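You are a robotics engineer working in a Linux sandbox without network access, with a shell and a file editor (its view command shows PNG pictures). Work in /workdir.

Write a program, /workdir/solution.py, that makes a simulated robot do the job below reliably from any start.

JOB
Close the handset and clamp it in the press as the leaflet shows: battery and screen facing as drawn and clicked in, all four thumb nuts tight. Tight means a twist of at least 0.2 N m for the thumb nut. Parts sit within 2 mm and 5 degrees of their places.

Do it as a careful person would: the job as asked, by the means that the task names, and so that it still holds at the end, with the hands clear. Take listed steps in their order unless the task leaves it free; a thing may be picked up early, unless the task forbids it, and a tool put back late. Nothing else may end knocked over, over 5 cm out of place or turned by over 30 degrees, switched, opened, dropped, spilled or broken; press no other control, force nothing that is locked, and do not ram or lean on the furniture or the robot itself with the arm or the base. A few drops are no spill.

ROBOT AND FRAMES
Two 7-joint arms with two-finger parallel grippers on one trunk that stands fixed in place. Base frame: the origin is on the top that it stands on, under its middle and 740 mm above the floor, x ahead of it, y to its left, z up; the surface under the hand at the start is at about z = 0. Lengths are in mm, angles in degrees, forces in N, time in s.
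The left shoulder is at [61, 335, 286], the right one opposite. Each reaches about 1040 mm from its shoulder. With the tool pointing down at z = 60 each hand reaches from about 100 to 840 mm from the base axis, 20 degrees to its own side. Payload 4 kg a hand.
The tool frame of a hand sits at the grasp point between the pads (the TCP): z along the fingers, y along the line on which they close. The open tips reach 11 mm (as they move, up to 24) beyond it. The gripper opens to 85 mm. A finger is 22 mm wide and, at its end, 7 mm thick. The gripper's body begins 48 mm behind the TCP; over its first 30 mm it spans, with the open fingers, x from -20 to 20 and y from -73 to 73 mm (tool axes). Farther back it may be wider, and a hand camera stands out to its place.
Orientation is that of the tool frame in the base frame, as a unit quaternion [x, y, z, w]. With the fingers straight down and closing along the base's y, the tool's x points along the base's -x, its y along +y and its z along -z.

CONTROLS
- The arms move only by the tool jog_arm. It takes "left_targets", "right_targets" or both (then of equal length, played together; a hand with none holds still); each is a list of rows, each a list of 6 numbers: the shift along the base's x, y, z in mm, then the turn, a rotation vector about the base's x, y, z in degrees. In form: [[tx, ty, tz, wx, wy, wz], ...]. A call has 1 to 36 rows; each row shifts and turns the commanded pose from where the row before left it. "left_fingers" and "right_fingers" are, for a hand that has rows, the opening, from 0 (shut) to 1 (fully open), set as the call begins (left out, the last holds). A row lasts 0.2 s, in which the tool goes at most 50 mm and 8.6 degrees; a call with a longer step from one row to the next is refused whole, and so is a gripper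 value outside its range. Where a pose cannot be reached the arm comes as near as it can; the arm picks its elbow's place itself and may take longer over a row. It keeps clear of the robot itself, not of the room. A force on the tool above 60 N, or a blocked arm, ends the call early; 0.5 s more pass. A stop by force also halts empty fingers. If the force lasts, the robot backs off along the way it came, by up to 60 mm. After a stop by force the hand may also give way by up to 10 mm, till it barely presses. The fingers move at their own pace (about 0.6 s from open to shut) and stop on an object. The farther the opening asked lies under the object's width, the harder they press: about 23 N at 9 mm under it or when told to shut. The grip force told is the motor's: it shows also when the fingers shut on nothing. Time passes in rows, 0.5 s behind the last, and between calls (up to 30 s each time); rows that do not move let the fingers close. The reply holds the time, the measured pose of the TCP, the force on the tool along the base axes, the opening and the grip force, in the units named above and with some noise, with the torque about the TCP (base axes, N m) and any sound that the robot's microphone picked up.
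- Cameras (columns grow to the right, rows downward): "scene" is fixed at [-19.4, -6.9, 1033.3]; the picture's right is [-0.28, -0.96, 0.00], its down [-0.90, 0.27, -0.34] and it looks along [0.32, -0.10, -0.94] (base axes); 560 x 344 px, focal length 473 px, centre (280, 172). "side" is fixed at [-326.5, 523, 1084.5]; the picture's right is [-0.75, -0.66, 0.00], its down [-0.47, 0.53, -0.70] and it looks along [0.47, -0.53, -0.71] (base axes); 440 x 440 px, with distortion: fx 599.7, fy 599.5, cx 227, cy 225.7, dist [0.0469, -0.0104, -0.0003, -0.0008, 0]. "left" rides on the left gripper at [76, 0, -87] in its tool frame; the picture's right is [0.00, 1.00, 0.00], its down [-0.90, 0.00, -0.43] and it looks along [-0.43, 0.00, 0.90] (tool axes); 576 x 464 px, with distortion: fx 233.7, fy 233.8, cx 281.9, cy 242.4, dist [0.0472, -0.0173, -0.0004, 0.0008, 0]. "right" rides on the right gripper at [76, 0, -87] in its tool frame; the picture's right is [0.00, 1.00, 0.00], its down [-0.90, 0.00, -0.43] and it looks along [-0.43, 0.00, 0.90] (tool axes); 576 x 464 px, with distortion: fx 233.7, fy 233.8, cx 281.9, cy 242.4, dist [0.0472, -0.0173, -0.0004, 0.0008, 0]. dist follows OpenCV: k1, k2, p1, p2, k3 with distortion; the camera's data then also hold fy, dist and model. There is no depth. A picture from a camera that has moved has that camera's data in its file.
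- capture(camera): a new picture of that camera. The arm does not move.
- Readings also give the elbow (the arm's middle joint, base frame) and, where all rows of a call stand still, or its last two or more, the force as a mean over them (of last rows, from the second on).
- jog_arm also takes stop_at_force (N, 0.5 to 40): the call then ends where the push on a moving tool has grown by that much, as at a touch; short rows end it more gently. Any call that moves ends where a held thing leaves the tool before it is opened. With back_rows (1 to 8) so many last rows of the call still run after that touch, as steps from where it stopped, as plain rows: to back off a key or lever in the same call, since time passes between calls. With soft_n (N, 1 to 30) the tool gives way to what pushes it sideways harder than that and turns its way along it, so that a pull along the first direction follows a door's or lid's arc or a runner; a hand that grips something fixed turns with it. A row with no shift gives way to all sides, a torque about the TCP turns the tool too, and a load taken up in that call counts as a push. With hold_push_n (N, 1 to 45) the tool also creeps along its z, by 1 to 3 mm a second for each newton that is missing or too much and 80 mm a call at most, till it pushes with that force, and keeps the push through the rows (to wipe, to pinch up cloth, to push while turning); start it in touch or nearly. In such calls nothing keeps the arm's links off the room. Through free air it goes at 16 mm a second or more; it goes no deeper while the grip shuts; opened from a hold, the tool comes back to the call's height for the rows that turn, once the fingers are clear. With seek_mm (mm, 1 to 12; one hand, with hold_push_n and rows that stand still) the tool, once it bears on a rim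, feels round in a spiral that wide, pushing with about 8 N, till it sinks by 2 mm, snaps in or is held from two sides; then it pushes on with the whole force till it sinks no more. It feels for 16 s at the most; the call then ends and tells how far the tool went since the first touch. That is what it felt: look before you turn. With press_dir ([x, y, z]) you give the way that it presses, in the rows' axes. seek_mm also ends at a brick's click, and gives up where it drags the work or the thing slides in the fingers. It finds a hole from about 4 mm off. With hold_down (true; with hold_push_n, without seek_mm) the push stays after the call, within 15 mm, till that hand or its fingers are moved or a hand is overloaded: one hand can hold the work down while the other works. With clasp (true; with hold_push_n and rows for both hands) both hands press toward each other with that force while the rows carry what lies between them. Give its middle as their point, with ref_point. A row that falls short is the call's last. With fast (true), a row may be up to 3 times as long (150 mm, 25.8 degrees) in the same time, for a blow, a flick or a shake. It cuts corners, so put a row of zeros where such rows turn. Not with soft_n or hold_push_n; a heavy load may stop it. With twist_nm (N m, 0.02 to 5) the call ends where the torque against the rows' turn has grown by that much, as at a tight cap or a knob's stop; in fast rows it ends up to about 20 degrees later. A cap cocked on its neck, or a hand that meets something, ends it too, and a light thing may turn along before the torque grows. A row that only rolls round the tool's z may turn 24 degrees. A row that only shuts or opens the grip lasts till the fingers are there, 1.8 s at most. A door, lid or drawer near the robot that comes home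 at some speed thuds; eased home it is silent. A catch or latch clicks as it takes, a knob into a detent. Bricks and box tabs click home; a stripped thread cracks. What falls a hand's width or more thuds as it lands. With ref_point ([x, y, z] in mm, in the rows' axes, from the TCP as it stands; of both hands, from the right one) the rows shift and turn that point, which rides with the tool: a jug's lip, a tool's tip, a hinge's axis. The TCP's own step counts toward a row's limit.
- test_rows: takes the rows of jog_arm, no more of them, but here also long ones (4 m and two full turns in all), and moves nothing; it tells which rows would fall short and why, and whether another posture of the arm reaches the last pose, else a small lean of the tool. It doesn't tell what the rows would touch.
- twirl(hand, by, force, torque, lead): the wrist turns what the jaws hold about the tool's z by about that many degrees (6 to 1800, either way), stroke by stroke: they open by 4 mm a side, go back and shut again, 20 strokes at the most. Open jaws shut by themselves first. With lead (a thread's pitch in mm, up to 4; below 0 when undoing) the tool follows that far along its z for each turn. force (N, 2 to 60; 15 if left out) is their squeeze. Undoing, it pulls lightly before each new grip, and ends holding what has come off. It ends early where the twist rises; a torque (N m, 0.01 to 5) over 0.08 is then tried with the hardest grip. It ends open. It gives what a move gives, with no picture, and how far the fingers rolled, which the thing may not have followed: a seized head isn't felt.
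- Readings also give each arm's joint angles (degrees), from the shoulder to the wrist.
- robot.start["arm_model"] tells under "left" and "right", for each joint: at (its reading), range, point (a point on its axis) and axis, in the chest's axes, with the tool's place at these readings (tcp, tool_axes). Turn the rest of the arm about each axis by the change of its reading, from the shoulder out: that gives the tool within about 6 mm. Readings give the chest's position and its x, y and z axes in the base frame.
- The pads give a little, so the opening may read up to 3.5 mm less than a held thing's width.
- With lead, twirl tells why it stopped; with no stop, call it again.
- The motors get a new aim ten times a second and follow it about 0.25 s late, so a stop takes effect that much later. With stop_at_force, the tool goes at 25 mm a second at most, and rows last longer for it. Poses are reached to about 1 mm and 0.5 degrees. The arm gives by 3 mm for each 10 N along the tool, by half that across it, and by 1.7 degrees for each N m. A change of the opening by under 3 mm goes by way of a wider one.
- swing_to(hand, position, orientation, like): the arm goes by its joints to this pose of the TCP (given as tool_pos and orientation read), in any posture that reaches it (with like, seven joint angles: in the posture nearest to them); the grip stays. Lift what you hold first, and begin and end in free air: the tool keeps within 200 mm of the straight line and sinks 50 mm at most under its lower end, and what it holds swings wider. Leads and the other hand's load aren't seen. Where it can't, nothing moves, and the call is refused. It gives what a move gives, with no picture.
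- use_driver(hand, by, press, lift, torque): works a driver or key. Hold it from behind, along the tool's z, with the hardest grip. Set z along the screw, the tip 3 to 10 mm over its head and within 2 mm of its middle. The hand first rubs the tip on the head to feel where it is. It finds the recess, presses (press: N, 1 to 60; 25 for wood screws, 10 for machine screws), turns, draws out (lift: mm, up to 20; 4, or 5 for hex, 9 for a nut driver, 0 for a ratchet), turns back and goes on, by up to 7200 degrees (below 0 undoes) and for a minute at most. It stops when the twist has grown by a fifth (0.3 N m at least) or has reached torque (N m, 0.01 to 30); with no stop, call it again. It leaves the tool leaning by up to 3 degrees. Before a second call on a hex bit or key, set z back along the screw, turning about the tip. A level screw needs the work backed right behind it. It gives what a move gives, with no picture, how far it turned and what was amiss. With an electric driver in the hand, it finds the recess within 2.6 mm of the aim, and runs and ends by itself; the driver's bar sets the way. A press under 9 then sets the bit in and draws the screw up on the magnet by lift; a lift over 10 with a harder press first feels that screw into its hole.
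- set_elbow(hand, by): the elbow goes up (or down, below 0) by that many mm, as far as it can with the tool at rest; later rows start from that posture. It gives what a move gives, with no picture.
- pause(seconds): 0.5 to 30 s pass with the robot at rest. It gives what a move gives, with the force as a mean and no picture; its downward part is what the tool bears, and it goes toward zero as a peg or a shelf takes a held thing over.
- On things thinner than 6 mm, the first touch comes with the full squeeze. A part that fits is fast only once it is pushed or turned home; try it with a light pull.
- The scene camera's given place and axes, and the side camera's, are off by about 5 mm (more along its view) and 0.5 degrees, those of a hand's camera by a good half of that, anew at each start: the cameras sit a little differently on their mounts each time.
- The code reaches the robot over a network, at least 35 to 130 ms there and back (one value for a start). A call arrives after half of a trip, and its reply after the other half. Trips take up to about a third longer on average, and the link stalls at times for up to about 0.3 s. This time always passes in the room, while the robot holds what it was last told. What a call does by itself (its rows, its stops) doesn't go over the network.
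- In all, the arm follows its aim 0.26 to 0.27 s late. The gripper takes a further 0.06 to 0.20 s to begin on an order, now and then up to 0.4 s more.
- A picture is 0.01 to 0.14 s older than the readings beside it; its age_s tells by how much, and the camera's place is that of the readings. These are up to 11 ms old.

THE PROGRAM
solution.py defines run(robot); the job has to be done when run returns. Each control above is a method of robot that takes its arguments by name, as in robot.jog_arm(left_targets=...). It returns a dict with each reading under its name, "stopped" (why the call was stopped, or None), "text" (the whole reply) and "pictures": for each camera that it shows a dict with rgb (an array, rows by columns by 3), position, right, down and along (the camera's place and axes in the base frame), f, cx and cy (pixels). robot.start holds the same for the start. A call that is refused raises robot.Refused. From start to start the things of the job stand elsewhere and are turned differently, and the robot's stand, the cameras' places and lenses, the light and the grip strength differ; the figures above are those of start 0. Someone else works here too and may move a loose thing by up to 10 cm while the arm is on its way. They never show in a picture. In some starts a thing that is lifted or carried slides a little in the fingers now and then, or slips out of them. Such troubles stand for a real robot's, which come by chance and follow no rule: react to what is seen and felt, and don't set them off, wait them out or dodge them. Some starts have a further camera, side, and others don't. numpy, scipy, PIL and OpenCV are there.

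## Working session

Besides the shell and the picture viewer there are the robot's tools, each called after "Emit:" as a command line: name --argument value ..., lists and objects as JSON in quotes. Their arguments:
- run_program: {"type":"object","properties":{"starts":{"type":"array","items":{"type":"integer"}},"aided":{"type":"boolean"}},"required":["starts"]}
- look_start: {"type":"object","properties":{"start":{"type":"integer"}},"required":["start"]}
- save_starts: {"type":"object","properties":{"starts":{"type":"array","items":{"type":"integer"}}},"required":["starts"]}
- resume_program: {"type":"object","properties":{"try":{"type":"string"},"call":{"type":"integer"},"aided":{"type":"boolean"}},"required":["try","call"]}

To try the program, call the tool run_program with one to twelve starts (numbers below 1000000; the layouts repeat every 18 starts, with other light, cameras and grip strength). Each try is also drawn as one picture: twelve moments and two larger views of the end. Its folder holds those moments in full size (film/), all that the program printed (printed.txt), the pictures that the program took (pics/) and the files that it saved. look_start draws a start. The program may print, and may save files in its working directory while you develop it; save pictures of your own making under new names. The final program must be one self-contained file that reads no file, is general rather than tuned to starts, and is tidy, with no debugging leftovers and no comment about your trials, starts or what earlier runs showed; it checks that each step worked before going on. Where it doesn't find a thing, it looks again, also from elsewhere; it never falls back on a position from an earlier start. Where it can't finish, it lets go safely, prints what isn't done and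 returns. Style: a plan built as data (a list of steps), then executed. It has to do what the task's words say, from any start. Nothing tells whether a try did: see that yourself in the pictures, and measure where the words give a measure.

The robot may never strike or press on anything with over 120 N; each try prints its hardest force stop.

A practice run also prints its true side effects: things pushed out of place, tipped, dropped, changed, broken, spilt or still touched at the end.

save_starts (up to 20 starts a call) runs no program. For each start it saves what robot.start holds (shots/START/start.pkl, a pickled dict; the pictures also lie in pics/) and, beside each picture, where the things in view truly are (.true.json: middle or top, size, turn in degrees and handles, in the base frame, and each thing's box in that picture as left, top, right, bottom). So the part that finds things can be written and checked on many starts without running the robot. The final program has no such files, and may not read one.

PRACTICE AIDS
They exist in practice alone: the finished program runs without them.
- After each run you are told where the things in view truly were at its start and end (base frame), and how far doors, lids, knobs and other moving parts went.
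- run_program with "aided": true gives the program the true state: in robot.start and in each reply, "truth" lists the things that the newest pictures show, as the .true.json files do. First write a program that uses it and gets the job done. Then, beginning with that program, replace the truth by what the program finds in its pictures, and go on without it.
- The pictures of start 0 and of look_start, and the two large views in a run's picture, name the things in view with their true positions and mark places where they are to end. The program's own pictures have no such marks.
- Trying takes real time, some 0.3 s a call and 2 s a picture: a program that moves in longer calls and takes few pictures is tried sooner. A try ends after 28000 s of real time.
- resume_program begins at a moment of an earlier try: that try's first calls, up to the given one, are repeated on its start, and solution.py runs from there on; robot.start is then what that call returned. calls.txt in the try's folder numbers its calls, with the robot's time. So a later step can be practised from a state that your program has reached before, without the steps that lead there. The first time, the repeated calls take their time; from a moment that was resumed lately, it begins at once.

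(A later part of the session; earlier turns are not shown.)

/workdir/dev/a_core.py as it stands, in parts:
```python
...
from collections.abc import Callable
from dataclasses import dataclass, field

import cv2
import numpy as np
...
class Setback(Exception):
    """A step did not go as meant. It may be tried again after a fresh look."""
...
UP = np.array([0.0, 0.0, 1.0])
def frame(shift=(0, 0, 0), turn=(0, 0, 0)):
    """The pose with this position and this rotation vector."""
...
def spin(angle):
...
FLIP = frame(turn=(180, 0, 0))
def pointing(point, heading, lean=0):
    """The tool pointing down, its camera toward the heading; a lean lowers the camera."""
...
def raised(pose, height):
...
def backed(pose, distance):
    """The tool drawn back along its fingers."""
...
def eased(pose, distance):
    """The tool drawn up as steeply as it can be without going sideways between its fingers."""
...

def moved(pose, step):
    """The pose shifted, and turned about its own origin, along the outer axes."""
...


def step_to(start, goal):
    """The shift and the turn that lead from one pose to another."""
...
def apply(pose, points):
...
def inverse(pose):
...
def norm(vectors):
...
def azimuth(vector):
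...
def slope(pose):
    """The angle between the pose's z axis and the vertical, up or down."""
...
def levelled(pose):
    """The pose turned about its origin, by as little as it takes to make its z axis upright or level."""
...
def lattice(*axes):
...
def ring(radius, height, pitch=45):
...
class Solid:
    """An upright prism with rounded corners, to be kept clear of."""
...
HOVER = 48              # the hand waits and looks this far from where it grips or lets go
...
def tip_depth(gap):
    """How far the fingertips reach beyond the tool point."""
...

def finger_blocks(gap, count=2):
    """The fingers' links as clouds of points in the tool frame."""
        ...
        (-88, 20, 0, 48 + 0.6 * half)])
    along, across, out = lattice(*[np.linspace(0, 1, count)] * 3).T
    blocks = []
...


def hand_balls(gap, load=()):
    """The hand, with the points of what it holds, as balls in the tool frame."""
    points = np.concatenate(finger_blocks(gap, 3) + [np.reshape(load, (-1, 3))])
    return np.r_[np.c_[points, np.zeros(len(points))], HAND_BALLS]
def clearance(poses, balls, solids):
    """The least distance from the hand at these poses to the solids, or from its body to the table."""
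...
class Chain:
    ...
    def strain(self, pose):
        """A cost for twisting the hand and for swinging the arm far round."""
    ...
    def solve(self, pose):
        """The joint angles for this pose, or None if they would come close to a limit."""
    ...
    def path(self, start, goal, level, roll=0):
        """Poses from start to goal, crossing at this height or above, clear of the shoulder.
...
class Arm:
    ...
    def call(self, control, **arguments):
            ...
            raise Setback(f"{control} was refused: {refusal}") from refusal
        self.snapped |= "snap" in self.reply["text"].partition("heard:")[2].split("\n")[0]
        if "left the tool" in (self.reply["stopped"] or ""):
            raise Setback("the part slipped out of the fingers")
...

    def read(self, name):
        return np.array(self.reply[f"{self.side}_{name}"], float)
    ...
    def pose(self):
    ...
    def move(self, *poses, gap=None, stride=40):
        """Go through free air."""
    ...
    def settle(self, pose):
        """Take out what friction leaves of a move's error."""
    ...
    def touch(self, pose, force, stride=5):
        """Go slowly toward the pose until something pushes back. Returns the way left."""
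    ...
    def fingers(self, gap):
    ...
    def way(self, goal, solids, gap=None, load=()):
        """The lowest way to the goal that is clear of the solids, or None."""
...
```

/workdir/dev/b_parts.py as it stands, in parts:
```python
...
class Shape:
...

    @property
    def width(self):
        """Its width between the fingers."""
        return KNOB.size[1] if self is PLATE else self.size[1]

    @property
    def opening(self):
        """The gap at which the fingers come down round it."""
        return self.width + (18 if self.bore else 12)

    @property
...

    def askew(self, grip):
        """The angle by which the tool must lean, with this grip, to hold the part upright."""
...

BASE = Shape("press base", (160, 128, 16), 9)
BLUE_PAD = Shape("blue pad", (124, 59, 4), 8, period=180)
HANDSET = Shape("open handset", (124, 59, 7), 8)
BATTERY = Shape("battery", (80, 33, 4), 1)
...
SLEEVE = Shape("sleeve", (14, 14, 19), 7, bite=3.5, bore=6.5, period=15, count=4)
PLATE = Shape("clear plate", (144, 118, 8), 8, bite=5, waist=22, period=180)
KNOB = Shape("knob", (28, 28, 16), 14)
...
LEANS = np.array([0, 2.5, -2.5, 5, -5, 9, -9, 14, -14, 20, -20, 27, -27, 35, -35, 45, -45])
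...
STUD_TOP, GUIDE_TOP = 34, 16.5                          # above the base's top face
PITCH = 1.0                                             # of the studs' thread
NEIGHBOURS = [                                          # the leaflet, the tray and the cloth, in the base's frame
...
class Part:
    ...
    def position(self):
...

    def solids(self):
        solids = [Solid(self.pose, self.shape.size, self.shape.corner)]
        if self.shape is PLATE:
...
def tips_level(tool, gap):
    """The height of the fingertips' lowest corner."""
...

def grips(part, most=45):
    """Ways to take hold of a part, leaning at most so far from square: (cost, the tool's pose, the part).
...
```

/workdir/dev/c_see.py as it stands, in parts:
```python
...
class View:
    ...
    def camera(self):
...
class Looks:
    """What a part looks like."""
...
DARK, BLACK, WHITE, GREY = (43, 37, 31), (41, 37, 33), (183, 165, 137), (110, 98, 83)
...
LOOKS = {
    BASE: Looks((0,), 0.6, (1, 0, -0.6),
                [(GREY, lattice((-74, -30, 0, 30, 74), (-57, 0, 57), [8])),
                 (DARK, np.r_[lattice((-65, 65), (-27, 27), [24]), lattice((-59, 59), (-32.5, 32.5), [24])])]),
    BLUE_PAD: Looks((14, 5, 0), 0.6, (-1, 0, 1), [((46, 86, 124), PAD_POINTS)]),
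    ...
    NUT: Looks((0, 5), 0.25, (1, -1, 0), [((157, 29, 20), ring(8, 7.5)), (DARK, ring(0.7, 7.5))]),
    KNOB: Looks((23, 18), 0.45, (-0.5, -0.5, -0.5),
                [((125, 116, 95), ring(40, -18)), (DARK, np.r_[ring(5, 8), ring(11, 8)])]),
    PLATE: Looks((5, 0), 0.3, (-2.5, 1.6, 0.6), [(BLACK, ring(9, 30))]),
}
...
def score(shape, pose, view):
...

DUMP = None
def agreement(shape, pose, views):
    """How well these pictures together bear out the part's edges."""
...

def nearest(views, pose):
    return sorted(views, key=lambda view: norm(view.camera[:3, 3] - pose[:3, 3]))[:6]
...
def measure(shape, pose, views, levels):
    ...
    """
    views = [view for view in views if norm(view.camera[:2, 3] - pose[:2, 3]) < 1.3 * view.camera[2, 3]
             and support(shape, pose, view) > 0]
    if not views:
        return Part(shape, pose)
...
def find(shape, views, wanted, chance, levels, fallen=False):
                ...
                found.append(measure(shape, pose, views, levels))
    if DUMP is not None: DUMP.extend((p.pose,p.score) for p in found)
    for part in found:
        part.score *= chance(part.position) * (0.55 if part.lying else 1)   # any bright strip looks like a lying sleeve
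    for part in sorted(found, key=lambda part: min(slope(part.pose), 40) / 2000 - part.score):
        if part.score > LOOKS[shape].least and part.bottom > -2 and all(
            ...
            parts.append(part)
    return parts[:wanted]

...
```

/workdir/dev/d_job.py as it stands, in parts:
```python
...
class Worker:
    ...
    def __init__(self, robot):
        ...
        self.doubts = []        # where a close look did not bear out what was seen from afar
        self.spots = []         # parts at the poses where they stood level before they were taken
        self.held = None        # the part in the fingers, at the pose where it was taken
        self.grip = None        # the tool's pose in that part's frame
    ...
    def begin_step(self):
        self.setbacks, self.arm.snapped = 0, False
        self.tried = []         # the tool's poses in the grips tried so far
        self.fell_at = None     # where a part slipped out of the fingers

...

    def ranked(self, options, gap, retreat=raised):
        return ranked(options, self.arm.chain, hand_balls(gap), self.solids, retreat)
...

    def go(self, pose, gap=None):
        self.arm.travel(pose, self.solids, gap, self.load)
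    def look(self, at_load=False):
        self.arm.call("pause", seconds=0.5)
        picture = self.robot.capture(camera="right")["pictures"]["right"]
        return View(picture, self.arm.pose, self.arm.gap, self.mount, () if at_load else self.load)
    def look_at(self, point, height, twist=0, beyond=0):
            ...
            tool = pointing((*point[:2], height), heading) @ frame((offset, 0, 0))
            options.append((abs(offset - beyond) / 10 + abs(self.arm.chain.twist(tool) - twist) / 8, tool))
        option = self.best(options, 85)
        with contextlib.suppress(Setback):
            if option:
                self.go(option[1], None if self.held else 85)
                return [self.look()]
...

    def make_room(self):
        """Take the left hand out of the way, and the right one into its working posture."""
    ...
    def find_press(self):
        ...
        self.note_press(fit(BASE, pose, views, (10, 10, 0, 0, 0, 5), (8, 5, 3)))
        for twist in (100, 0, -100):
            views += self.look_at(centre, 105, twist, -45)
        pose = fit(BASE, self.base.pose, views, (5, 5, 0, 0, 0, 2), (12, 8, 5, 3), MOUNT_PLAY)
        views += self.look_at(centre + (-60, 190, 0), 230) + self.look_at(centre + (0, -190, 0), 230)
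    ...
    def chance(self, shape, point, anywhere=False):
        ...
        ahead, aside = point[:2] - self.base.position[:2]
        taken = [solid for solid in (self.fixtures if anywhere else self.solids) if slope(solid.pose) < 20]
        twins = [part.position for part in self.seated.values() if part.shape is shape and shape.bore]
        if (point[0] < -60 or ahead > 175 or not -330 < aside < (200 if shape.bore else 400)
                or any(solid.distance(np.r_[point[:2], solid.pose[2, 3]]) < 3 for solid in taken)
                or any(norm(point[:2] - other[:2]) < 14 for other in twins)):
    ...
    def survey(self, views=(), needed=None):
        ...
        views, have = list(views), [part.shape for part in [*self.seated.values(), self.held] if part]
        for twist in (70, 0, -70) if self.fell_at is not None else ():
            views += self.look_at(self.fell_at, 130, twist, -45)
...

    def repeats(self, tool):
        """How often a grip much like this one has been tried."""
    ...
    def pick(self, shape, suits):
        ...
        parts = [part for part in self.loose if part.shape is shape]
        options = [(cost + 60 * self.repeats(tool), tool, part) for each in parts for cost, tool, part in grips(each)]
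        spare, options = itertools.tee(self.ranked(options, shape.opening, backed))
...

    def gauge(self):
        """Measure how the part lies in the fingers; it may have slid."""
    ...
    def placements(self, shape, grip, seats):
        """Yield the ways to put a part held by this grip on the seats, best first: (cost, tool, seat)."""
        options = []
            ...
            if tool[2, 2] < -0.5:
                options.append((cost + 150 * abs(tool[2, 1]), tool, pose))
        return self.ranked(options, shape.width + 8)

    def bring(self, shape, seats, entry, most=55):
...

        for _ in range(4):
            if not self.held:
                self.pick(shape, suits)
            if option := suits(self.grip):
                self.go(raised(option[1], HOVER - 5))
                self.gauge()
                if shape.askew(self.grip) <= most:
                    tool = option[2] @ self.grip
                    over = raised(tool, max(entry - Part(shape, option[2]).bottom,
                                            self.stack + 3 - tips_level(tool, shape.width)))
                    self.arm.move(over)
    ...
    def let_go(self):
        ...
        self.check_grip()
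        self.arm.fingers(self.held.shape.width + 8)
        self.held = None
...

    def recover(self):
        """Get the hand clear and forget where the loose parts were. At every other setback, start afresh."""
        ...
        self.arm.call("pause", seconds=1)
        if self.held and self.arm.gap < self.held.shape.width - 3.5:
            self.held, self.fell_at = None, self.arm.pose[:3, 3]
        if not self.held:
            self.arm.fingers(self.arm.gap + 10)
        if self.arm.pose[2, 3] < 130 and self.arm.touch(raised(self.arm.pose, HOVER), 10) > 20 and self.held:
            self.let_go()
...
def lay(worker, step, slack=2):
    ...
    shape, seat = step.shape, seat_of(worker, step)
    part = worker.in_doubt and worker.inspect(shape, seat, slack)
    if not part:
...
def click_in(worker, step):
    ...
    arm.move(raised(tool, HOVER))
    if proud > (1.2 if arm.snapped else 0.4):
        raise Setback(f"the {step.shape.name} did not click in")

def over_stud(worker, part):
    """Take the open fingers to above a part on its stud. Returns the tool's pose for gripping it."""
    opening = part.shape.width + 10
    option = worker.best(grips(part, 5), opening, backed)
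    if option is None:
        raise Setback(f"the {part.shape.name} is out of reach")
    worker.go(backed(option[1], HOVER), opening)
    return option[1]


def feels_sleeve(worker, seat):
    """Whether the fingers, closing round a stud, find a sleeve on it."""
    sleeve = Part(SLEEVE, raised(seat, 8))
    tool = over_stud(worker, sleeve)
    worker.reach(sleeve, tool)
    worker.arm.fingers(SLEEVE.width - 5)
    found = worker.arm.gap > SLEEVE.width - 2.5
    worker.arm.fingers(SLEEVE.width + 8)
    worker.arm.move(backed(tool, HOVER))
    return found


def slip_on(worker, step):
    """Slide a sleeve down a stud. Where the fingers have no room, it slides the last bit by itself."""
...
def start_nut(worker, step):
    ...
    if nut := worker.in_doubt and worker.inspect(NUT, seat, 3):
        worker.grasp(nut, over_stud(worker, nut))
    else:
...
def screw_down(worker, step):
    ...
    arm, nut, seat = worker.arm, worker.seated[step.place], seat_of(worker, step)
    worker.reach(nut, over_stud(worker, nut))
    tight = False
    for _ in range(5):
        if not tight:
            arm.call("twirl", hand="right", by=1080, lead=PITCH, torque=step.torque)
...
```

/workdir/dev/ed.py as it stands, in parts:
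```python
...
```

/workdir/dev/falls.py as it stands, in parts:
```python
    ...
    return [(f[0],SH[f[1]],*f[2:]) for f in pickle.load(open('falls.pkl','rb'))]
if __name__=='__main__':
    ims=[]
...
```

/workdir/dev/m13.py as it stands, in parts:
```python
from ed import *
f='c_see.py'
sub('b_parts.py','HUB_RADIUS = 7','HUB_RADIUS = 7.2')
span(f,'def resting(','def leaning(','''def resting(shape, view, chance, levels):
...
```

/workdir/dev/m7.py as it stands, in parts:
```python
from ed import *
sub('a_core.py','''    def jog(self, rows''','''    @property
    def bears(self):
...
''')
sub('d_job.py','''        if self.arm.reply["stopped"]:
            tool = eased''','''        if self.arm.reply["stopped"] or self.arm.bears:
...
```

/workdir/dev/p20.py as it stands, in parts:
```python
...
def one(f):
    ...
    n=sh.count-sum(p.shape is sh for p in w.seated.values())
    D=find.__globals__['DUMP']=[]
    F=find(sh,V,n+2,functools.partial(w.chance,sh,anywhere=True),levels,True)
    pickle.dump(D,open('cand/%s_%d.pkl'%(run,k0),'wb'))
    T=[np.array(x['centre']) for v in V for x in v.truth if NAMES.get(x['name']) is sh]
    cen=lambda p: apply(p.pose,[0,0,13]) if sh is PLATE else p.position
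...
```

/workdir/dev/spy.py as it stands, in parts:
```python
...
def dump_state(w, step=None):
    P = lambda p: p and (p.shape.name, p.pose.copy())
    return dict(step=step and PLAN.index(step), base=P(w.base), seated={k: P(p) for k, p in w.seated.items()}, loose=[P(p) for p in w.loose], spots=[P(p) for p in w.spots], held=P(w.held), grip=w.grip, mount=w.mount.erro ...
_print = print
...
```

```bash
cd /workdir/dev; cat > m14.py <<'E'
from ed import *
f='c_see.py'
sub(f,'''    KNOB: Looks((23, 18), 0.45, (-0.5, -0.5, -0.5),
                [((125, 116, 95), ring(40, -18)), (DARK, np.r_[ring(5, 8), ring(11, 8)])]),
''','''    KNOB: Looks((23, 18), 0.45, (-0.5, -0.5, -0.5), [(BLACK, np.r_[ring(5, 8), ring(11, 8)])]),
''')
sub(f,'''    if DUMP is not None: DUMP.extend((p.pose,p.score) for p in found)
    for part in found:
        part.score *= chance(part.position) * (0.55 if part.lying else 1)   # any bright strip looks like a lying sleeve
''','''    for part in found:      # much looks like a tumbled part in a picture or two, so all must bear it out
        doubtful = fallen or part.lying
        part.score *= chance(part.position) * (agreement(shape, part.pose, showing(part, views)) if doubtful else 1)
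''')
sub(f,'DUMP = None\n','')
sub(f,'''    views = [view for view in views if norm(view.camera[:2, 3] - pose[:2, 3]) < 1.3 * view.camera[2, 3]
             and support(shape, pose, view) > 0]
''','''    views = showing(Part(shape, pose), views)
''')
sub(f,'def nearest(','''def showing(part, views):
    """The pictures that have most of the part in view, not too far aslant."""
    return [view for view in views if norm(view.camera[:2, 3] - part.position[:2]) < 1.3 * view.camera[2, 3]
            and support(part.shape, part.pose, view) > 0]


def nearest(''')
s=open('p20.py').read()
s=s.replace("    D=find.__globals__['DUMP']=[]\n","").replace("    pickle.dump(D,open('cand/%s_%d.pkl'%(run,k0),'wb'))\n","")
open('p20.py','w').write(s)
E
PYTHONPATH=. python m14.py; time python p20.py "sh.flat or sh is PLATE"
```

```text
9/0 handset t17: err [-0.3 -0.2  0.5] tilt 17 yaw 1 sc 0.61 n7 | false [] 21s
9/0 battery t20: err [ 0.   0.7 -1.2] tilt 22 yaw -1 sc 0.47 n7 | false [] 27s
9/1 lue pad t62: err [ 0.4 -0.7  0.7] tilt 62 yaw 1 sc 0.65 n7 | false [] 30s
9/2 lue pad t2: err [-0.4 -0.   0.2] tilt 3 yaw 0 sc 0.86 n8 | false [] 42s
9/2 handset t7: err [-0.2 -0.2  0.2] tilt 7 yaw 0 sc 0.72 n7 | false [] 23s
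9/3 lue pad t2: err [ 0.5 -0.1  0.4] tilt 2 yaw -0 sc 0.89 n8 | false [] 41s
9/3 battery t0: err [ 0.3 -0.8  0. ] tilt 0 yaw -1 sc 0.36 n8 | false [] 32s
9/4 lue pad t19: err [ 0.6 -0.3  0.8] tilt 19 yaw 0 sc 0.84 n8 | false [] 35s
9/5 lue pad t19: err [0.2 0.2 0.6] tilt 19 yaw 3 sc 0.86 n9 | false [] 40s
9/5 handset t62: err [0.7 1.4 1.8] tilt 64 yaw 0 sc 0.44 n6 | false [] 15s
9/6 lue pad t23: err [-0.  -0.4  0.3] tilt 23 yaw 0 sc 0.88 n8 | false [] 32s
9/6 handset t33: err [0.3 0.2 0.7] tilt 32 yaw 0 sc 0.63 n8 | false [] 29s
9/7 lue pad t20: err [-0.3  0.7  0.2] tilt 21 yaw 1 sc 0.84 n7 | false [] 32s
9/7 handset t58: MISSED | false [] 19s
9/8 lue pad t19: err [ 0.9  0.5 -0. ] tilt 20 yaw 0 sc 0.87 n8 | false [] 35s
9/8 handset t48: err [ 1.1 -0.1  0.3] tilt 49 yaw -0 sc 0.58 n6 | false [] 18s
9/10 lue pad t17: err [0.2 0.  0.1] tilt 19 yaw 0 sc 0.83 n8 | false [] 37s
9/13 lue pad t52: err [-0.7 -0.7  1.3] tilt 52 yaw 0 sc 0.84 n8 | false [] 27s
9/14 lue pad t8: err [0.1 0.7 0.9] tilt 8 yaw -0 sc 0.82 n8 | false [] 36s
9/14 handset t18: err [-0.7  0.6  0.9] tilt 18 yaw -1 sc 0.72 n8 | false [] 26s
0/20 r plate t29: err [0.7 0.1 0.4] tilt 30 yaw -0 sc 0.69 n6 | false [] 14s
0/21 r plate t12: err [ 0.6 -0.4  0.5] tilt 12 yaw 0 sc 0.59 n6 | false [] 21s
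0/26 r plate t37: err [-0.3  0.1  0.8] tilt 37 yaw -0 sc 0.78 n6 | false [] 17s
0/27 r plate t34: err [ 0.1 -0.3  0.6] tilt 34 yaw -0 sc 0.79 n6 | false [] 18s
real	5m42.470s
user	10m34.889s
sys	0m2.278s
```

```bash
cd /workdir/dev; cat > m15.py <<'E'
from ed import *
f='a_core.py'
sub(f,'from dataclasses import dataclass, field\n','from dataclasses import dataclass, field\nfrom typing import NamedTuple\n')
sub(f,'def finger_blocks(gap, count=2):','def finger_blocks(gap, counts=(2, 2, 2)):')
sub(f,'lattice(*[np.linspace(0, 1, count)] * 3).T','lattice(*[np.linspace(0, 1, count) for count in counts]).T')
sub(f,'finger_blocks(gap, 3)','finger_blocks(gap, (3, 5, 3))')
sub(f,'''def moved(pose, step):''','''def coming(pose, distance):
    """The tool on its way to a grip: it waits in line with the part, and comes down steeply from there."""
    return backed(pose, distance) if distance >= HOVER else eased(pose, distance)


def moved(pose, step):''')
span(f,'''        self.snapped |= "snap"''','''        if "left the tool"''','''        self.listen(self.reply)
''')
sub(f,'''    def read(self, name):''','''    def listen(self, reply):
        self.snapped |= "snap" in reply["text"].partition("heard:")[2].split("\\n")[0]
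        return reply

    def read(self, name):''')

f='b_parts.py'
span(f,'''    @property
    def width(self):''','''    @property
    def round(self):''','''    @property
    def handle(self):
        """The size of what the fingers hold it by."""
        return KNOB.size if self is PLATE else self.size

    @property
    def width(self):
        return self.handle[1]

''')
span(f,'''    def askew(self, grip):''','''

BASE = Shape''','''    def span(self, grip):
        """Its width between the fingers with this grip."""
        across = abs(grip[:3, 1])
        return across @ self.size if self.flat else (norm(across[:2]), across[2]) @ np.array(self.handle[1:])

    def askew(self, grip):
        """The angle by which the tool must lean, with this grip, to hold the part upright by its width."""
        if abs(grip[2, 1]) > 0.06 or self.span(grip) > self.width + 5:
            return 90
        return min(np.degrees(np.arccos(np.clip(-(end @ grip)[2, 2], -1, 1))) for end in self.ends)
''')
span(f,'def grips(part',None,'''class Option(NamedTuple):
    """A pose that the tool might take, to look, to grip a part or to let go of it."""
    cost: float
    tool: np.ndarray
    gap: float = 85
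    part: Part = None
    bite: float = 0         # how far the fingertips reach past the least that holds the part

    @property
    def grip(self):
        return inverse(self.part.pose) @ self.tool


def squares(part):
    """Yield the tool's poses in the part's waist that close across it from above, in line with its axes."""
    shape, pose = part.shape, part.pose @ frame(part.shape.waist * UP)
    if not shape.flat and slope(pose) > 1:
        pose = pose @ spin(azimuth(pose[2, :2]))
    closings = [spin(heading) for heading in range(0, 360, 90 if shape.flat else 15)]
    closings += [frame(turn=(roll, 0, 0)) for roll in (90, -90) if shape is not PLATE]
    for closing, quarter in itertools.product(closings, range(0, 360, 90)):
        square = pose @ closing @ pointing((0, 0, 0), 0, quarter)
        if (shape.span(closing) < 82 and square[2, 2] < -0.3
                and abs(square[2, 1]) < (0.8 if shape.flat else 0.3 if part.lying else 0.6)):
            yield square


def grips(part, most=45):
    """Yield ways to take hold of a part, leaning at most so far from square.

    A flat part is best gripped in its middle, with the fingertips well past its underside.
    One that leans may be gripped a little askew, by its ends, or by the faces at its upper edge.
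    """
    shape, inner = part.shape, inverse(part.pose)
    for square in squares(part):
        length, _, depth = abs(inner[:3, :3] @ square[:3, :3]).T @ shape.size / 2
        roll = np.degrees(np.arcsin(square[2, 1]))
        offsets, floors, skews, lip = (0, 5.5, -5.5, 8.5, -8.5), [part.bottom], [0], 0
        if shape.flat:
            square, lip = backed(square, max(0, depth - 5)), min(depth, 5) - 0.5
            offsets, floors = np.linspace(-0.72, 0.72, 7) * length, {0, part.bottom}
            skews = np.arange(0, min(abs(roll), 20) + 1, 5)
        for skew, lean, offset in itertools.product(skews, LEANS[abs(LEANS) <= most], offsets):
            middle = square @ frame((offset * shape.flat, 0, 0))
            level = square @ frame((offset, 0, 0), (skew * np.sign(roll), 0, 0))
            span, slant = shape.span(inner @ level), shape.width / 2 * abs(level[:3, 2] @ square[:3, 1])
            slant *= span / shape.width
            deepest = backed(level @ frame((0, 0, shape.bite + slant), (0, lean, 0)), tip_depth(span))
            for floor in floors if deepest[2, 2] < -0.64 else ():
                lift = max(0, floor + 0.3 - tips_level(deepest, span))
                tool = eased(deepest, lift / np.sqrt(1 - deepest[2, 1] ** 2))
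                bite = tip_depth(span) - slant - apply(inverse(tool), middle[:3, 3])[2]
                cost = 2 * shape.askew(inner @ tool) + slope(tool) + 150 * abs(tool[2, 1]) + abs(offset)
                cost += 8 * max(0, shape.bite - bite) + 40 * max(0, 3 - bite - lip) * shape.flat
                for play in (18 if shape.bore else 12, 7) if bite + lip > 1.2 else ():
                    yield Option(cost + 10 * (play == 7), tool, min(85, span + play), part, bite + lip)


def ranked(options, chain, solids, retreat):
    """Yield the options that the arm can reach and leave untouched, cheapest first.

    retreat(pose, mm) is the way out. The fingers must also have room to close on a part that they grip.
    """
    numbers, balls = itertools.count(), functools.cache(hand_balls)
    queue = [(option.cost + chain.strain(option.tool), next(numbers), False, option) for option in options]
    heapq.heapify(queue)
    while queue:
        cost, number, checked, option = heapq.heappop(queue)
        if checked:
            yield option
            continue
        poses = [retreat(option.tool, distance) for distance in (1.5, 10, 25, HOVER)]
        closed = option.part.shape.span(option.grip) + 3 if option.bite else option.gap
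        if clearance(poses[:1], balls(round(closed, 1)), solids) > 1:
            room = clearance(poses, balls(round(option.gap, 1)), solids)
            if room > 1 and chain.solve(poses[0]) is not None and chain.solve(poses[-1]) is not None:
                heapq.heappush(queue, (cost + 2 * max(0, 9 - room) ** 1.5, number, True, option))
''')
sub(f,'''PITCH = 1.0 ''','''STAND_TOP = 14                                          # each flat part waits on a stand that is a little smaller
PITCH = 1.0 ''')

f='c_see.py'
span(f,'''    for part in found:      # much''','''    return parts[:wanted]''','''    for part in found:      # much looks like a tumbled part in a picture or two, so all must bear it out
        if shape.round and (fallen or part.lying):
            part.score *= agreement(shape, part.pose, showing(part, views))
    found = [part for part in found if part.score > LOOKS[shape].least and part.bottom > -2 and chance(part.position)]
    for part in found:
        part.score *= chance(part.position)
    for part in sorted(found, key=lambda part: min(slope(part.pose), 40) / 2000 - part.score):
        if all(norm(part.position - other.position) > 0.9 * shape.size[1] for other in parts):
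            parts.append(part)
''')

f='d_job.py'
sub(f,'''        self.spots = []         # parts at the poses where they stood level before they were taken
''','''        self.stands = {}        # for each flat shape, its pose on the stand where it was found
        self.spots = []         # the other parts at the poses where they stood before they were taken
        self.fallen = set()     # the shapes of which one has fallen or been pushed about
''')
sub(f,'''        self.tried = []         # the tool's poses in the grips tried so far
''','''        self.tried = []         # the tool's poses in the grips tried so far
''')
sub(f,'''    @property
    def solids(self):
        parts = [self.base, *self.seated.values(), *self.loose] if self.base else []
        return self.fixtures + [solid for part in parts for solid in part.solids()]
''','''    @property
    def things(self):
        parts = [self.base, *self.seated.values(), *self.loose] if self.base else []
        return self.fixtures + [solid for part in parts for solid in part.solids()]

    @property
    def solids(self):
        return self.things + [Solid(raised(pose, -pose[2, 3]), (0.84 * shape.size[0], 0.77 * shape.width, 2 * STAND_TOP))
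                              for shape, pose in self.stands.items()]
''')
span(f,'''    def ranked(self, options, gap''','''    def go(self''','''    @property
    def span(self):
        return self.held.shape.span(self.grip)

    def ranked(self, options, retreat=raised):
        return ranked(options, self.arm.chain, self.solids, retreat)

''')
sub(f,'''picture = self.robot.capture(camera="right")["pictures"]["right"]''','''picture = self.arm.listen(self.robot.capture(camera="right"))["pictures"]["right"]''')
sub(f,'''            options.append((abs(offset - beyond) / 10 + abs(self.arm.chain.twist(tool) - twist) / 8, tool))
        option = self.best(options, 85)
''','''            options.append(Option(abs(offset - beyond) / 10 + abs(self.arm.chain.twist(tool) - twist) / 8, tool))
        option = next(self.ranked(options), None)
''')
sub(f,'self.go(option[1], None if self.held else 85)','self.go(option.tool, None if self.held else 85)')
sub(f,'''    def make_room(self):''','''    def look_round(self, point, height, twists=(65, 0, -65)):
        """Pictures of a point from several sides."""
        return [view for twist in twists for view in self.look_at(point, height, twist, -45)]

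    def make_room(self):''')
sub(f,'''        for twist in (100, 0, -100):
            views += self.look_at(centre, 105, twist, -45)
''','''        views += self.look_round(centre, 105, (100, 0, -100))
''')
span(f,'''        taken = [solid for solid in (self.fixtures''','''                or any(solid.distance''','''        taken = [solid for solid in (self.fixtures if anywhere else self.things) if slope(solid.pose) < 20]
        twins = [part.position for part in self.seated.values() if part.shape is shape and shape.bore]
        right, left = (-400, 390) if anywhere else (-330, 200 if shape.bore else 400)
        if (point[0] < -60 or ahead > 175 or not right < aside < left
''')
span(f,'''        for twist in (70, 0, -70) if self.fell_at''','''    def repeats(self''','''        if self.fell_at is not None:
            views += self.look_round(self.fell_at, 130)
        self.loose, unsure = [], [shape for shape in LOOSE if have.count(shape) < shape.count]
        for stations in ROUNDS:
            for x, y, height, twist in stations + [(0, 0, 230, 0)] * (not views) if unsure else []:
                views += self.look_at(self.base.position[:2] + (x, y), height, twist)
            for shape in list(unsure):
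                fallen = shape is needed and (stations is ROUNDS[-1] or shape in self.fallen)
                levels = (0, 5, STAND_TOP, self.deck, self.deck + GUIDE_TOP, self.stack) if fallen else LOOKS[shape].levels
                wanted, chance = shape.count - have.count(shape), functools.partial(self.chance, shape, anywhere=fallen)
                self.loose = [part for part in self.loose if part.shape is not shape]
                found = find(shape, views, wanted, chance, levels, fallen)
                self.loose += found
                if sum(part.sure for part in found) == wanted:
                    unsure.remove(shape)
        for part in self.loose:
            if part.shape.flat and part.shape not in self.fallen and abs(part.bottom - STAND_TOP) < 1:
                self.stands.setdefault(part.shape, levelled(part.pose))

    def search_near(self, shape, seat, views):
        """A list with the part that these pictures show about this seat, in any attitude, if there is one."""
        def chance(point):
            return norm(point[:2] - seat[:2, 3]) < 30 and self.chance(shape, point, anywhere=True) > 0

        return find(shape, views, 1, chance, [Part(shape, seat).bottom], fallen=True)

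    def confirm(self, part):
        """Measure a loose part from close by."""
        shape, view = part.shape, self.look()
        levels = [level for level in LOOKS[shape].levels if abs(level - part.bottom) > 1] + [part.bottom]
        pose = measure(shape, part.pose, part.views + [view], levels).pose
        edge_on = shape.flat and abs(pose[:3, 2] @ view.tool[:3, 2]) < 0.5
        if not edge_on:
            play = (3, 3, 0, 0, 0, 0 if shape.bore and not part.lying else 3)
            pose = fit(shape, pose, [view], play, (3, 2, 1.5), axes=frame(pose[:3, 3]))
        if not edge_on and score(shape, pose, view) < 0.25 or pose[:3, 2] @ part.pose[:3, 2] < 0.9:
            self.doubts.append(part.position)
            raise Setback(f"the {shape.name} is not where it was seen")
        part.pose = pose

    def reach(self, tool, bite):
        """Bring the open fingers down round a part, as far as what it lies on lets them go."""
        self.arm.move(eased(tool, 25))
        short = self.arm.touch(tool, 6)
        if self.arm.reply["stopped"] or self.arm.bears:
            tool = eased(tool, max(short, 0))
            if short > bite - 0.8:
                raise Setback("the fingers met something on their way down")
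        self.arm.settle(tool)

    def grasp(self, part, grip, bite):
        tool, span = part.pose @ grip, part.shape.span(grip)
        self.reach(tool, bite)
        miss = apply(inverse(tool), self.arm.pose[:3, 3]) * [1, 0, 1]       # the fingers centre it along y
        self.arm.fingers(span - self.squeeze)
        if abs(self.arm.gap - span) > 3:
            self.fallen.add(part.shape)
            raise Setback(f"the fingers did not get hold of the {part.shape.name}")
        self.held, self.grip = part, grip @ frame(miss)
        if part.shape.askew(grip) < 90:
            self.squeeze = np.clip(self.squeeze * GRIP_FORCE / max(self.arm.read("grasp_force"), 1), 5.5, 9)

''')
span(f,'''        options = [(cost + 60 * self.repeats''','''    def gauge(self):''','''        options = [option._replace(cost=option.cost + 60 * self.repeats(option.tool))
                   for part in parts for option in grips(part)]
        suited = self.ranked([each for each in options if self.repeats(each.tool) < 2 and shape.askew(each.grip) <= 55],
                             coming)
        suited = (option for option in suited if suits(option.grip))
        for option in itertools.chain(itertools.islice(suited, 8), itertools.islice(self.ranked(options, coming), 8)):
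            if self.arm.way(backed(option.tool, HOVER), self.solids, option.gap):
                break
        else:
            self.doubts += [part.position for part in parts]
            raise Setback(f"no {shape.name} is to be seen within reach")
        self.tried.append(option.tool)
        part, grip = option.part, option.grip
        if len(part.views) < 2 or slope(part.pose) > 1:
            part.views += self.look_round(apply(part.pose, 50 * shape.flat * UP), 110, (60, -60))
        self.go(backed(option.tool, HOVER), option.gap)
        self.confirm(part)
        self.grasp(part, grip, option.bite)
        self.loose.remove(part)
        if not shape.flat and slope(part.pose) < 1 and part.bottom < 7:
            self.spots.append(part)
        self.arm.move(raised(self.arm.pose, HOVER))

    def check_grip(self):
        if self.arm.gap < self.span - 3:
            raise Setback(f"the fingers do not hold the {self.held.shape.name}")

''')
sub(f,'''best first: (cost, tool, seat)."""''','''best first."""''')
sub(f,'''                options.append((cost + 150 * abs(tool[2, 1]), tool, pose))
        return self.ranked(options, shape.width + 8)''','''                options.append(Option(cost + 150 * abs(tool[2, 1]), tool, min(85, shape.span(grip) + 8), Part(shape, pose)))
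        return self.ranked(options)''')
sub(f,'''                self.go(raised(option[1], HOVER - 5))''','''                self.go(raised(option.tool, HOVER - 5))''')
sub(f,'''                    tool = option[2] @ self.grip
                    over = raised(tool, max(entry - Part(shape, option[2]).bottom,
                                            self.stack + 3 - tips_level(tool, shape.width)))''','''                    tool = option.part.pose @ self.grip
                    over = raised(tool, max(entry - option.part.bottom, self.stack + 3 - tips_level(tool, shape.width)))''')
sub(f,'''        for _ in range(4):
            if not self.held:''','''        for _ in range(5):
            if not self.held:''')
span(f,'''        self.arm.fingers(self.held.shape.width + 8)''','''    def recover(self):''','''        self.arm.fingers(self.span + 8)
        self.held = None
        self.arm.move(eased(self.arm.pose, HOVER))

    def free_seats(self, shape):
        """Poses in which to put a part down, best first.

        A round one may also lie, or stand on its head. A flat one may be set on an edge, to tip onto its stand.
        """
        if shape.flat:
            places = [(pose, STAND_TOP) for owner, pose in self.stands.items() if owner is shape or owner is BLUE_PAD]
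            rests = [spin(yaw) @ frame((0, 7 * np.sign(tilt), 0), (tilt, 0, 0))
                     for tilt in (0, 35, -35, 45, -45, 55, -55) for yaw in (0, 180)]
        else:
            places = [(frame(spot.position) if shape.bore else spot.pose, spot.bottom) for spot in self.spots
                      if shape.bore and self.chance(shape, spot.position) or spot.shape is shape is PLATE]
            rests = [np.eye(4), *[spin(yaw) @ frame(turn=(0, 90, 0)) for yaw in range(0, 360, 30)], FLIP]
        seats = [(Part(shape, pose @ rest), level) for rest in rests[:1 if shape is PLATE else None] for pose, level in places]
        return [raised(part.pose, level - part.bottom) for part, level in seats]

    def set_aside(self, suits=lambda grip: True):
        """Put the held part down where a grip that suits can take it, else one nearer to that, else anywhere."""
        def leads_to(option, test):
            regrips = itertools.islice(self.ranked(grips(option.part), coming), 3)
            return any(test(regrip.grip) for regrip in regrips)

        shape = self.held.shape
        options = [option for seat in self.free_seats(shape) + [self.held.pose]
                   for option in itertools.islice(self.placements(shape, self.grip, [(0, seat)]), 1)
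                   if not shape.bore or tips_level(option.tool, self.span) > option.part.bottom - 4.5]
        tests = (suits, lambda grip: shape.askew(grip) < 50) if shape.bore else ()
        option = next(itertools.chain((each for test in tests for each in options if leads_to(each, test)), options), None)
        if option is None:
            raise Setback(f"there is no free spot for the {shape.name}")
        self.go(raised(option.tool, HOVER))
        self.arm.move(raised(option.tool, 14 if shape.bore else 22))
        if self.lower(option.tool[2, 3] - 8, 4) > (16 if shape.bore else 24):
            raise Setback(f"the {shape.name} did not come to rest where it should")
        self.let_go()
        self.fallen.add(shape)
        self.loose += self.search_near(shape, option.part.pose, self.look_round(option.part.position, 110))

    def inspect(self, shape, seat, slack=2):
        """The part on this seat, as pictures place it, or None if it isn't seen there, give or take the slack.

        After a setback it may lie there in any way, which only pictures from several sides can tell.
        """
        views, level = [], Part(shape, seat).bottom
        for twists in ((), (60,), (-60,)) if not self.setbacks else [(60, -60, 0)]:
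            views += self.look_round(seat[:3, 3], level + 75, twists) or [self.look()]
            parts = self.search_near(shape, seat, views) if self.setbacks else []
            parts = parts or [measure(shape, seat, views, [level])] * (not self.setbacks or shape.flat)
            if slack > 5 and not self.setbacks:
                parts += find(shape, views, 1, lambda point: norm(point[:2] - seat[:2, 3]) < 30, [level + 3])
            for part in sorted(parts, key=lambda part: part.score)[-1:]:
                errors = [step_to(seat @ spin(angle), part.pose) for angle in range(0, 360, shape.period)]
                error = min(errors, key=lambda error: abs(error[5]) + norm(error[3:5])) * [1, 1, 1, 1, 1, not shape.bore]
                if (part.score > 0.7 * LOOKS[shape].least and norm(error[:2]) < slack
                        and abs(error[2]) < 1 + slack / 2 + (not self.setbacks) and norm(error[3:]) < 2 + slack):
                    return Part(shape, moved(seat, error * [1, 1, 0, 0, 0, 1]))
        return None

''')
sub(f,'''        if self.held and self.arm.gap < self.held.shape.width - 3.5:
            self.held, self.fell_at = None, self.arm.pose[:3, 3]''','''        if self.held and self.arm.gap < self.span - 3:
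            self.fallen.add(self.held.shape)
            self.held, self.fell_at = None, self.arm.pose[:3, 3]''')
sub(f,'self.arm.touch(raised(self.arm.pose, HOVER), 10) > 20','self.arm.touch(eased(self.arm.pose, HOVER), 10) > 20')
sub(f,'part = worker.in_doubt and worker.inspect(shape, seat, slack)','part = worker.in_doubt and worker.inspect(shape, seat, slack if worker.setbacks < 3 else 2)')
sub(f,'''    if proud > (1.2 if arm.snapped else 0.4):''','''    if proud > (1.2 if arm.snapped else 0.4) or not arm.snapped and worker.setbacks < 3:''')
span(f,'def over_stud(','def slip_on(','''def over_stud(worker, part):
    """Take the open fingers to above a part on its stud. Returns the grip to take it by."""
    gap = part.shape.width + 10
    options = [option._replace(gap=gap) for option in grips(part, 5) if option.gap > gap]
    option = next(worker.ranked(options, coming), None)
    if option is None:
        raise Setback(f"the {part.shape.name} is out of reach")
    worker.go(backed(option.tool, HOVER), gap)
    return option


def feels_sleeve(worker, seat):
    """Whether the fingers, closing round a stud, find a sleeve on it."""
    option = over_stud(worker, Part(SLEEVE, raised(seat, 8)))
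    worker.reach(option.tool, option.bite)
    worker.arm.fingers(SLEEVE.width - 5)
    found = worker.arm.gap > SLEEVE.width - 2.5
    worker.arm.fingers(SLEEVE.width + 8)
    worker.arm.move(backed(option.tool, HOVER))
    return found


''')
sub(f,'''        worker.grasp(nut, over_stud(worker, nut))''','''        option = over_stud(worker, nut)
        worker.grasp(nut, option.grip, option.bite)''')
sub(f,'''    worker.reach(nut, over_stud(worker, nut))''','''    option = over_stud(worker, nut)
    worker.reach(option.tool, option.bite)''')
sub('b_parts.py','''    def solids(self):
        solids = [Solid''','''    @property
    def sure(self):
        """Whether it was seen so well that further pictures are not worth taking."""
        return self.score > 0.4 and len(self.views) > 5 if self.lying else self.score > 0.25

    def solids(self):
        solids = [Solid''')
sub('spy.py',"held=P(w.held), grip","stands={k.name: p for k, p in w.stands.items()}, fallen=[s.name for s in w.fallen], fell_at=w.fell_at, setbacks=w.setbacks, held=P(w.held), grip")
E
PYTHONPATH=. python m15.py && ./mk.sh a_core b_parts c_see d_job && cat > q3.py <<'E'
from falls import *
from multiprocessing import Pool
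def load(run,k):
    w=worker(run,k); S=pickle.load(open(sorted(glob.glob(f'/workdir/runs/{run}/state*.pkl'))[1],'rb'))
    w.stands={SH[n]:p for n,p in S['loose'] if SH[n].flat}; w.spots=[p for p in w.spots if not p.shape.flat]; return w
def one(f):
    run,sh,c,tilt,yaw,ks,k0,at=f; sh=SH[sh.name]
    if len(ks)<11: return ''
    w=load(run,ks[0]); V=[rv(run,k) for k in ks[:11]]; w.loose=[]; w.held=None
    fn=f'cand/p_{run}_{k0}.pkl'
    if not os.path.exists(fn):
        F=find(sh,V,1,lambda p:norm(p[:2]-c[:2])<30,(0,5,14,w.deck,w.deck+GUIDE_TOP,w.stack),True); pickle.dump(F[0].pose if F else None,open(fn,'wb'))
    pose=pickle.load(open(fn,'rb'))
    if pose is None: return run+' MISSED'
    part=Part(sh,pose); w.loose=[part]; t=time.time(); G=list(grips(part)); t1=time.time()-t; o=next(w.ranked(G,coming),None); t2=time.time()-t
    s='%s %s t%d: %d grips %.1f/%.1fs '%(run[2:3]+'/'+run[9:],sh.name[-7:],tilt,len(G),t1,t2)
    if not o: return s+'NONE'
    s+='cost %.0f span %.1f gap %.0f bite %.1f askew %.0f tilt %.0f roll %.0f'%(o.cost,sh.span(o.grip),o.gap,o.bite,sh.askew(o.grip),slope(o.tool),np.degrees(np.arcsin(o.tool[2,1])))
    w.loose=[]; w.held,w.grip=part,o.grip
    P=[x for seat in w.free_seats(sh) for x in itertools.islice(w.placements(sh,w.grip,[(0,seat)]),1)]
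    return s+' | %d seats'%len(P)+''.join(' first: slope %.0f tool %.0f'%(slope(x.part.pose),slope(x.tool)) for x in P[:1])
if __name__=='__main__':
    F=[f for f in cached() if eval(sys.argv[1],dict(globals(),run=f[0],sh=f[1],tilt=f[3]))]
    for x in Pool(2).imap(one,F): x and print(x,flush=True)
E
time python q3.py "tilt>5 or sh is BATTERY"
```

```text
9/0 handset t17: 2664 grips 0.1/0.8s cost 121 span 59.0 gap 71 bite 5.1 askew 0 tilt 17 roll -17 | 4 seats first: slope 0 tool 0
9/0 battery t20: 2464 grips 0.2/2.4s cost 211 span 80.0 gap 85 bite 5.7 askew 90 tilt 3 roll 2 | 12 seats first: slope 0 tool 20
9/1 lue pad t62: 4648 grips 0.2/0.6s cost 211 span 23.9 gap 36 bite 10.5 askew 90 tilt 10 roll -8 | 6 seats first: slope 35 tool 35
9/2 handset t7: 1608 grips 0.1/0.5s cost 69 span 59.0 gap 71 bite 9.0 askew 0 tilt 7 roll -7 | 4 seats first: slope 0 tool 0
9/3 battery t0: 1344 grips 0.1/2.6s NONE
9/4 lue pad t19: 784 grips 0.2/1.5s cost 372 span 59.1 gap 71 bite 1.4 askew 90 tilt 14 roll -14 | 6 seats first: slope 0 tool 5
9/5 lue pad t19: 3352 grips 0.1/0.6s cost 63 span 59.0 gap 71 bite 7.5 askew 0 tilt 19 roll -17 | 2 seats first: slope 0 tool 0
9/5 handset t62: 4704 grips 0.2/0.5s cost 202 span 26.8 gap 39 bite 10.5 askew 90 tilt 6 roll -6 | 12 seats first: slope 35 tool 35
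9/6 lue pad t23: 1064 grips 0.1/0.2s cost 23 span 59.0 gap 71 bite 7.5 askew 0 tilt 23 roll 0 | 2 seats first: slope 0 tool 0
9/6 handset t33: 3080 grips 0.2/1.6s cost 221 span 59.0 gap 71 bite 1.7 askew 0 tilt 32 roll -32 | 16 seats first: slope 0 tool 0
9/7 lue pad t20: 3388 grips 0.2/1.0s cost 128 span 59.0 gap 71 bite 3.1 askew 3 tilt 21 roll -21 | 0 seats
9/7 handset t58: 4480 grips 0.2/0.8s cost 249 span 26.8 gap 39 bite 10.5 askew 90 tilt 15 roll -15 | 9 seats first: slope 35 tool 35
9/8 lue pad t19: 3360 grips 0.2/1.1s cost 137 span 59.0 gap 71 bite 2.8 askew 3 tilt 20 roll -20 | 2 seats first: slope 0 tool 3
9/8 handset t48: 4200 grips 0.3/0.6s cost 256 span 26.8 gap 39 bite 10.5 askew 90 tilt 21 roll -21 | 11 seats first: slope 35 tool 35
9/10 lue pad t17: 2272 grips 0.2/1.9s cost 226 span 58.0 gap 70 bite 3.0 askew 90 tilt 3 roll -3 | 6 seats first: slope 0 tool 15
9/13 lue pad t52: 5320 grips 0.5/0.9s cost 244 span 23.9 gap 36 bite 10.5 askew 90 tilt 18 roll -18 | 12 seats first: slope 35 tool 35
9/14 lue pad t8: 868 grips 0.1/0.3s cost 9 span 59.0 gap 71 bite 7.5 askew 0 tilt 8 roll 0 | 2 seats first: slope 0 tool 0
9/14 handset t18: 1008 grips 0.1/0.3s cost 28 span 59.0 gap 71 bite 9.0 askew 0 tilt 18 roll -4 | 4 seats first: slope 0 tool 0
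0/18 sleeve t90: 880 grips 0.1/0.3s cost 159 span 14.0 gap 32 bite 4.2 askew 63 tilt 27 roll 0 | 24 seats first: slope 90 tool 29
0/18 sleeve t146: 2940 grips 0.4/1.1s cost 57 span 14.0 gap 32 bite 2.1 askew 9 tilt 20 roll 0 | 6 seats first: slope 0 tool 9
0/19 sleeve t90: 880 grips 0.1/0.3s cost 164 span 14.0 gap 32 bite 2.9 askew 70 tilt 20 roll 0 | 24 seats first: slope 90 tool 20
0/19 sleeve t90: 880 grips 0.1/0.2s cost 151 span 14.0 gap 32 bite 3.5 askew 55 tilt 35 roll 0 | 42 seats first: slope 90 tool 35
0/20 sleeve t180: 3312 grips 0.3/1.5s cost 15 span 14.0 gap 32 bite 3.3 askew 2 tilt 2 roll 0 | 4 seats first: slope 0 tool 2
0/20 sleeve t162: 3044 grips 0.3/2.2s cost 37 span 14.0 gap 32 bite 2.7 askew 5 tilt 13 roll 0 | 10 seats first: slope 0 tool 5
0/20 r plate t29: 3640 grips 0.6/1.0s cost 30 span 28.0 gap 40 bite 5.0 askew 0 tilt 30 roll 0 | 1 seats first: slope 0 tool 0
0/20 umb nut t180: 2752 grips 0.4/0.5s cost 339 span 25.5 gap 44 bite 3.9 askew 135 tilt 43 roll 0 | 60 seats first: slope 90 tool 60
0/21 r plate t12: 3492 grips 0.3/1.3s cost 12 span 28.0 gap 40 bite 5.0 askew 0 tilt 12 roll 0 | 1 seats first: slope 0 tool 0
0/21 umb nut t180: 2736 grips 0.3/0.5s cost 341 span 25.5 gap 44 bite 3.8 askew 135 tilt 45 roll -0 | 61 seats first: slope 90 tool 47
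0/22 sleeve t90: 880 grips 0.1/0.3s cost 159 span 14.0 gap 32 bite 4.2 askew 63 tilt 27 roll -0 | 24 seats first: slope 90 tool 27
0/22 sleeve t90: 880 grips 0.1/1.5s cost 189 span 19.0 gap 37 bite 3.5 askew 90 tilt 0 roll 0 | 40 seats first: slope 90 tool 4
0/23 sleeve t180: 3312 grips 0.3/4.0s cost 24 span 14.0 gap 32 bite 3.0 askew 5 tilt 5 roll 0 | 4 seats first: slope 0 tool 5
0/23 umb nut t180: 2736 grips 0.3/0.6s cost 341 span 25.5 gap 44 bite 3.8 askew 135 tilt 45 roll 0 | 33 seats first: slope 90 tool 45
0/24 sleeve t90: 880 grips 0.3/0.8s cost 165 span 14.0 gap 32 bite 2.8 askew 70 tilt 20 roll 0 | 24 seats first: slope 90 tool 21
0/24 sleeve t73: 880 grips 0.1/1.0s cost 170 span 14.0 gap 32 bite 2.7 askew 45 tilt 31 roll 14 | 34 seats first: slope 0 tool 45
0/25 sleeve t90: 880 grips 0.1/2.0s cost 189 span 19.0 gap 37 bite 3.5 askew 90 tilt 0 roll 0 | 46 seats first: slope 90 tool 29
0/26 sleeve t90: 892 grips 0.1/0.3s cost 155 span 14.0 gap 32 bite 3.8 askew 55 tilt 39 roll -0 | 24 seats first: slope 90 tool 35
0/26 r plate t37: 3608 grips 0.3/0.8s cost 37 span 28.0 gap 40 bite 5.0 askew 0 tilt 37 roll 0 | 1 seats first: slope 0 tool 0
0/27 r plate t34: 3648 grips 0.3/1.5s cost 49 span 28.0 gap 40 bite 4.9 askew 14 tilt 20 roll 0 | 1 seats first: slope 0 tool 14
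real	4m0.268s
user	7m18.206s
sys	0m3.576s
```

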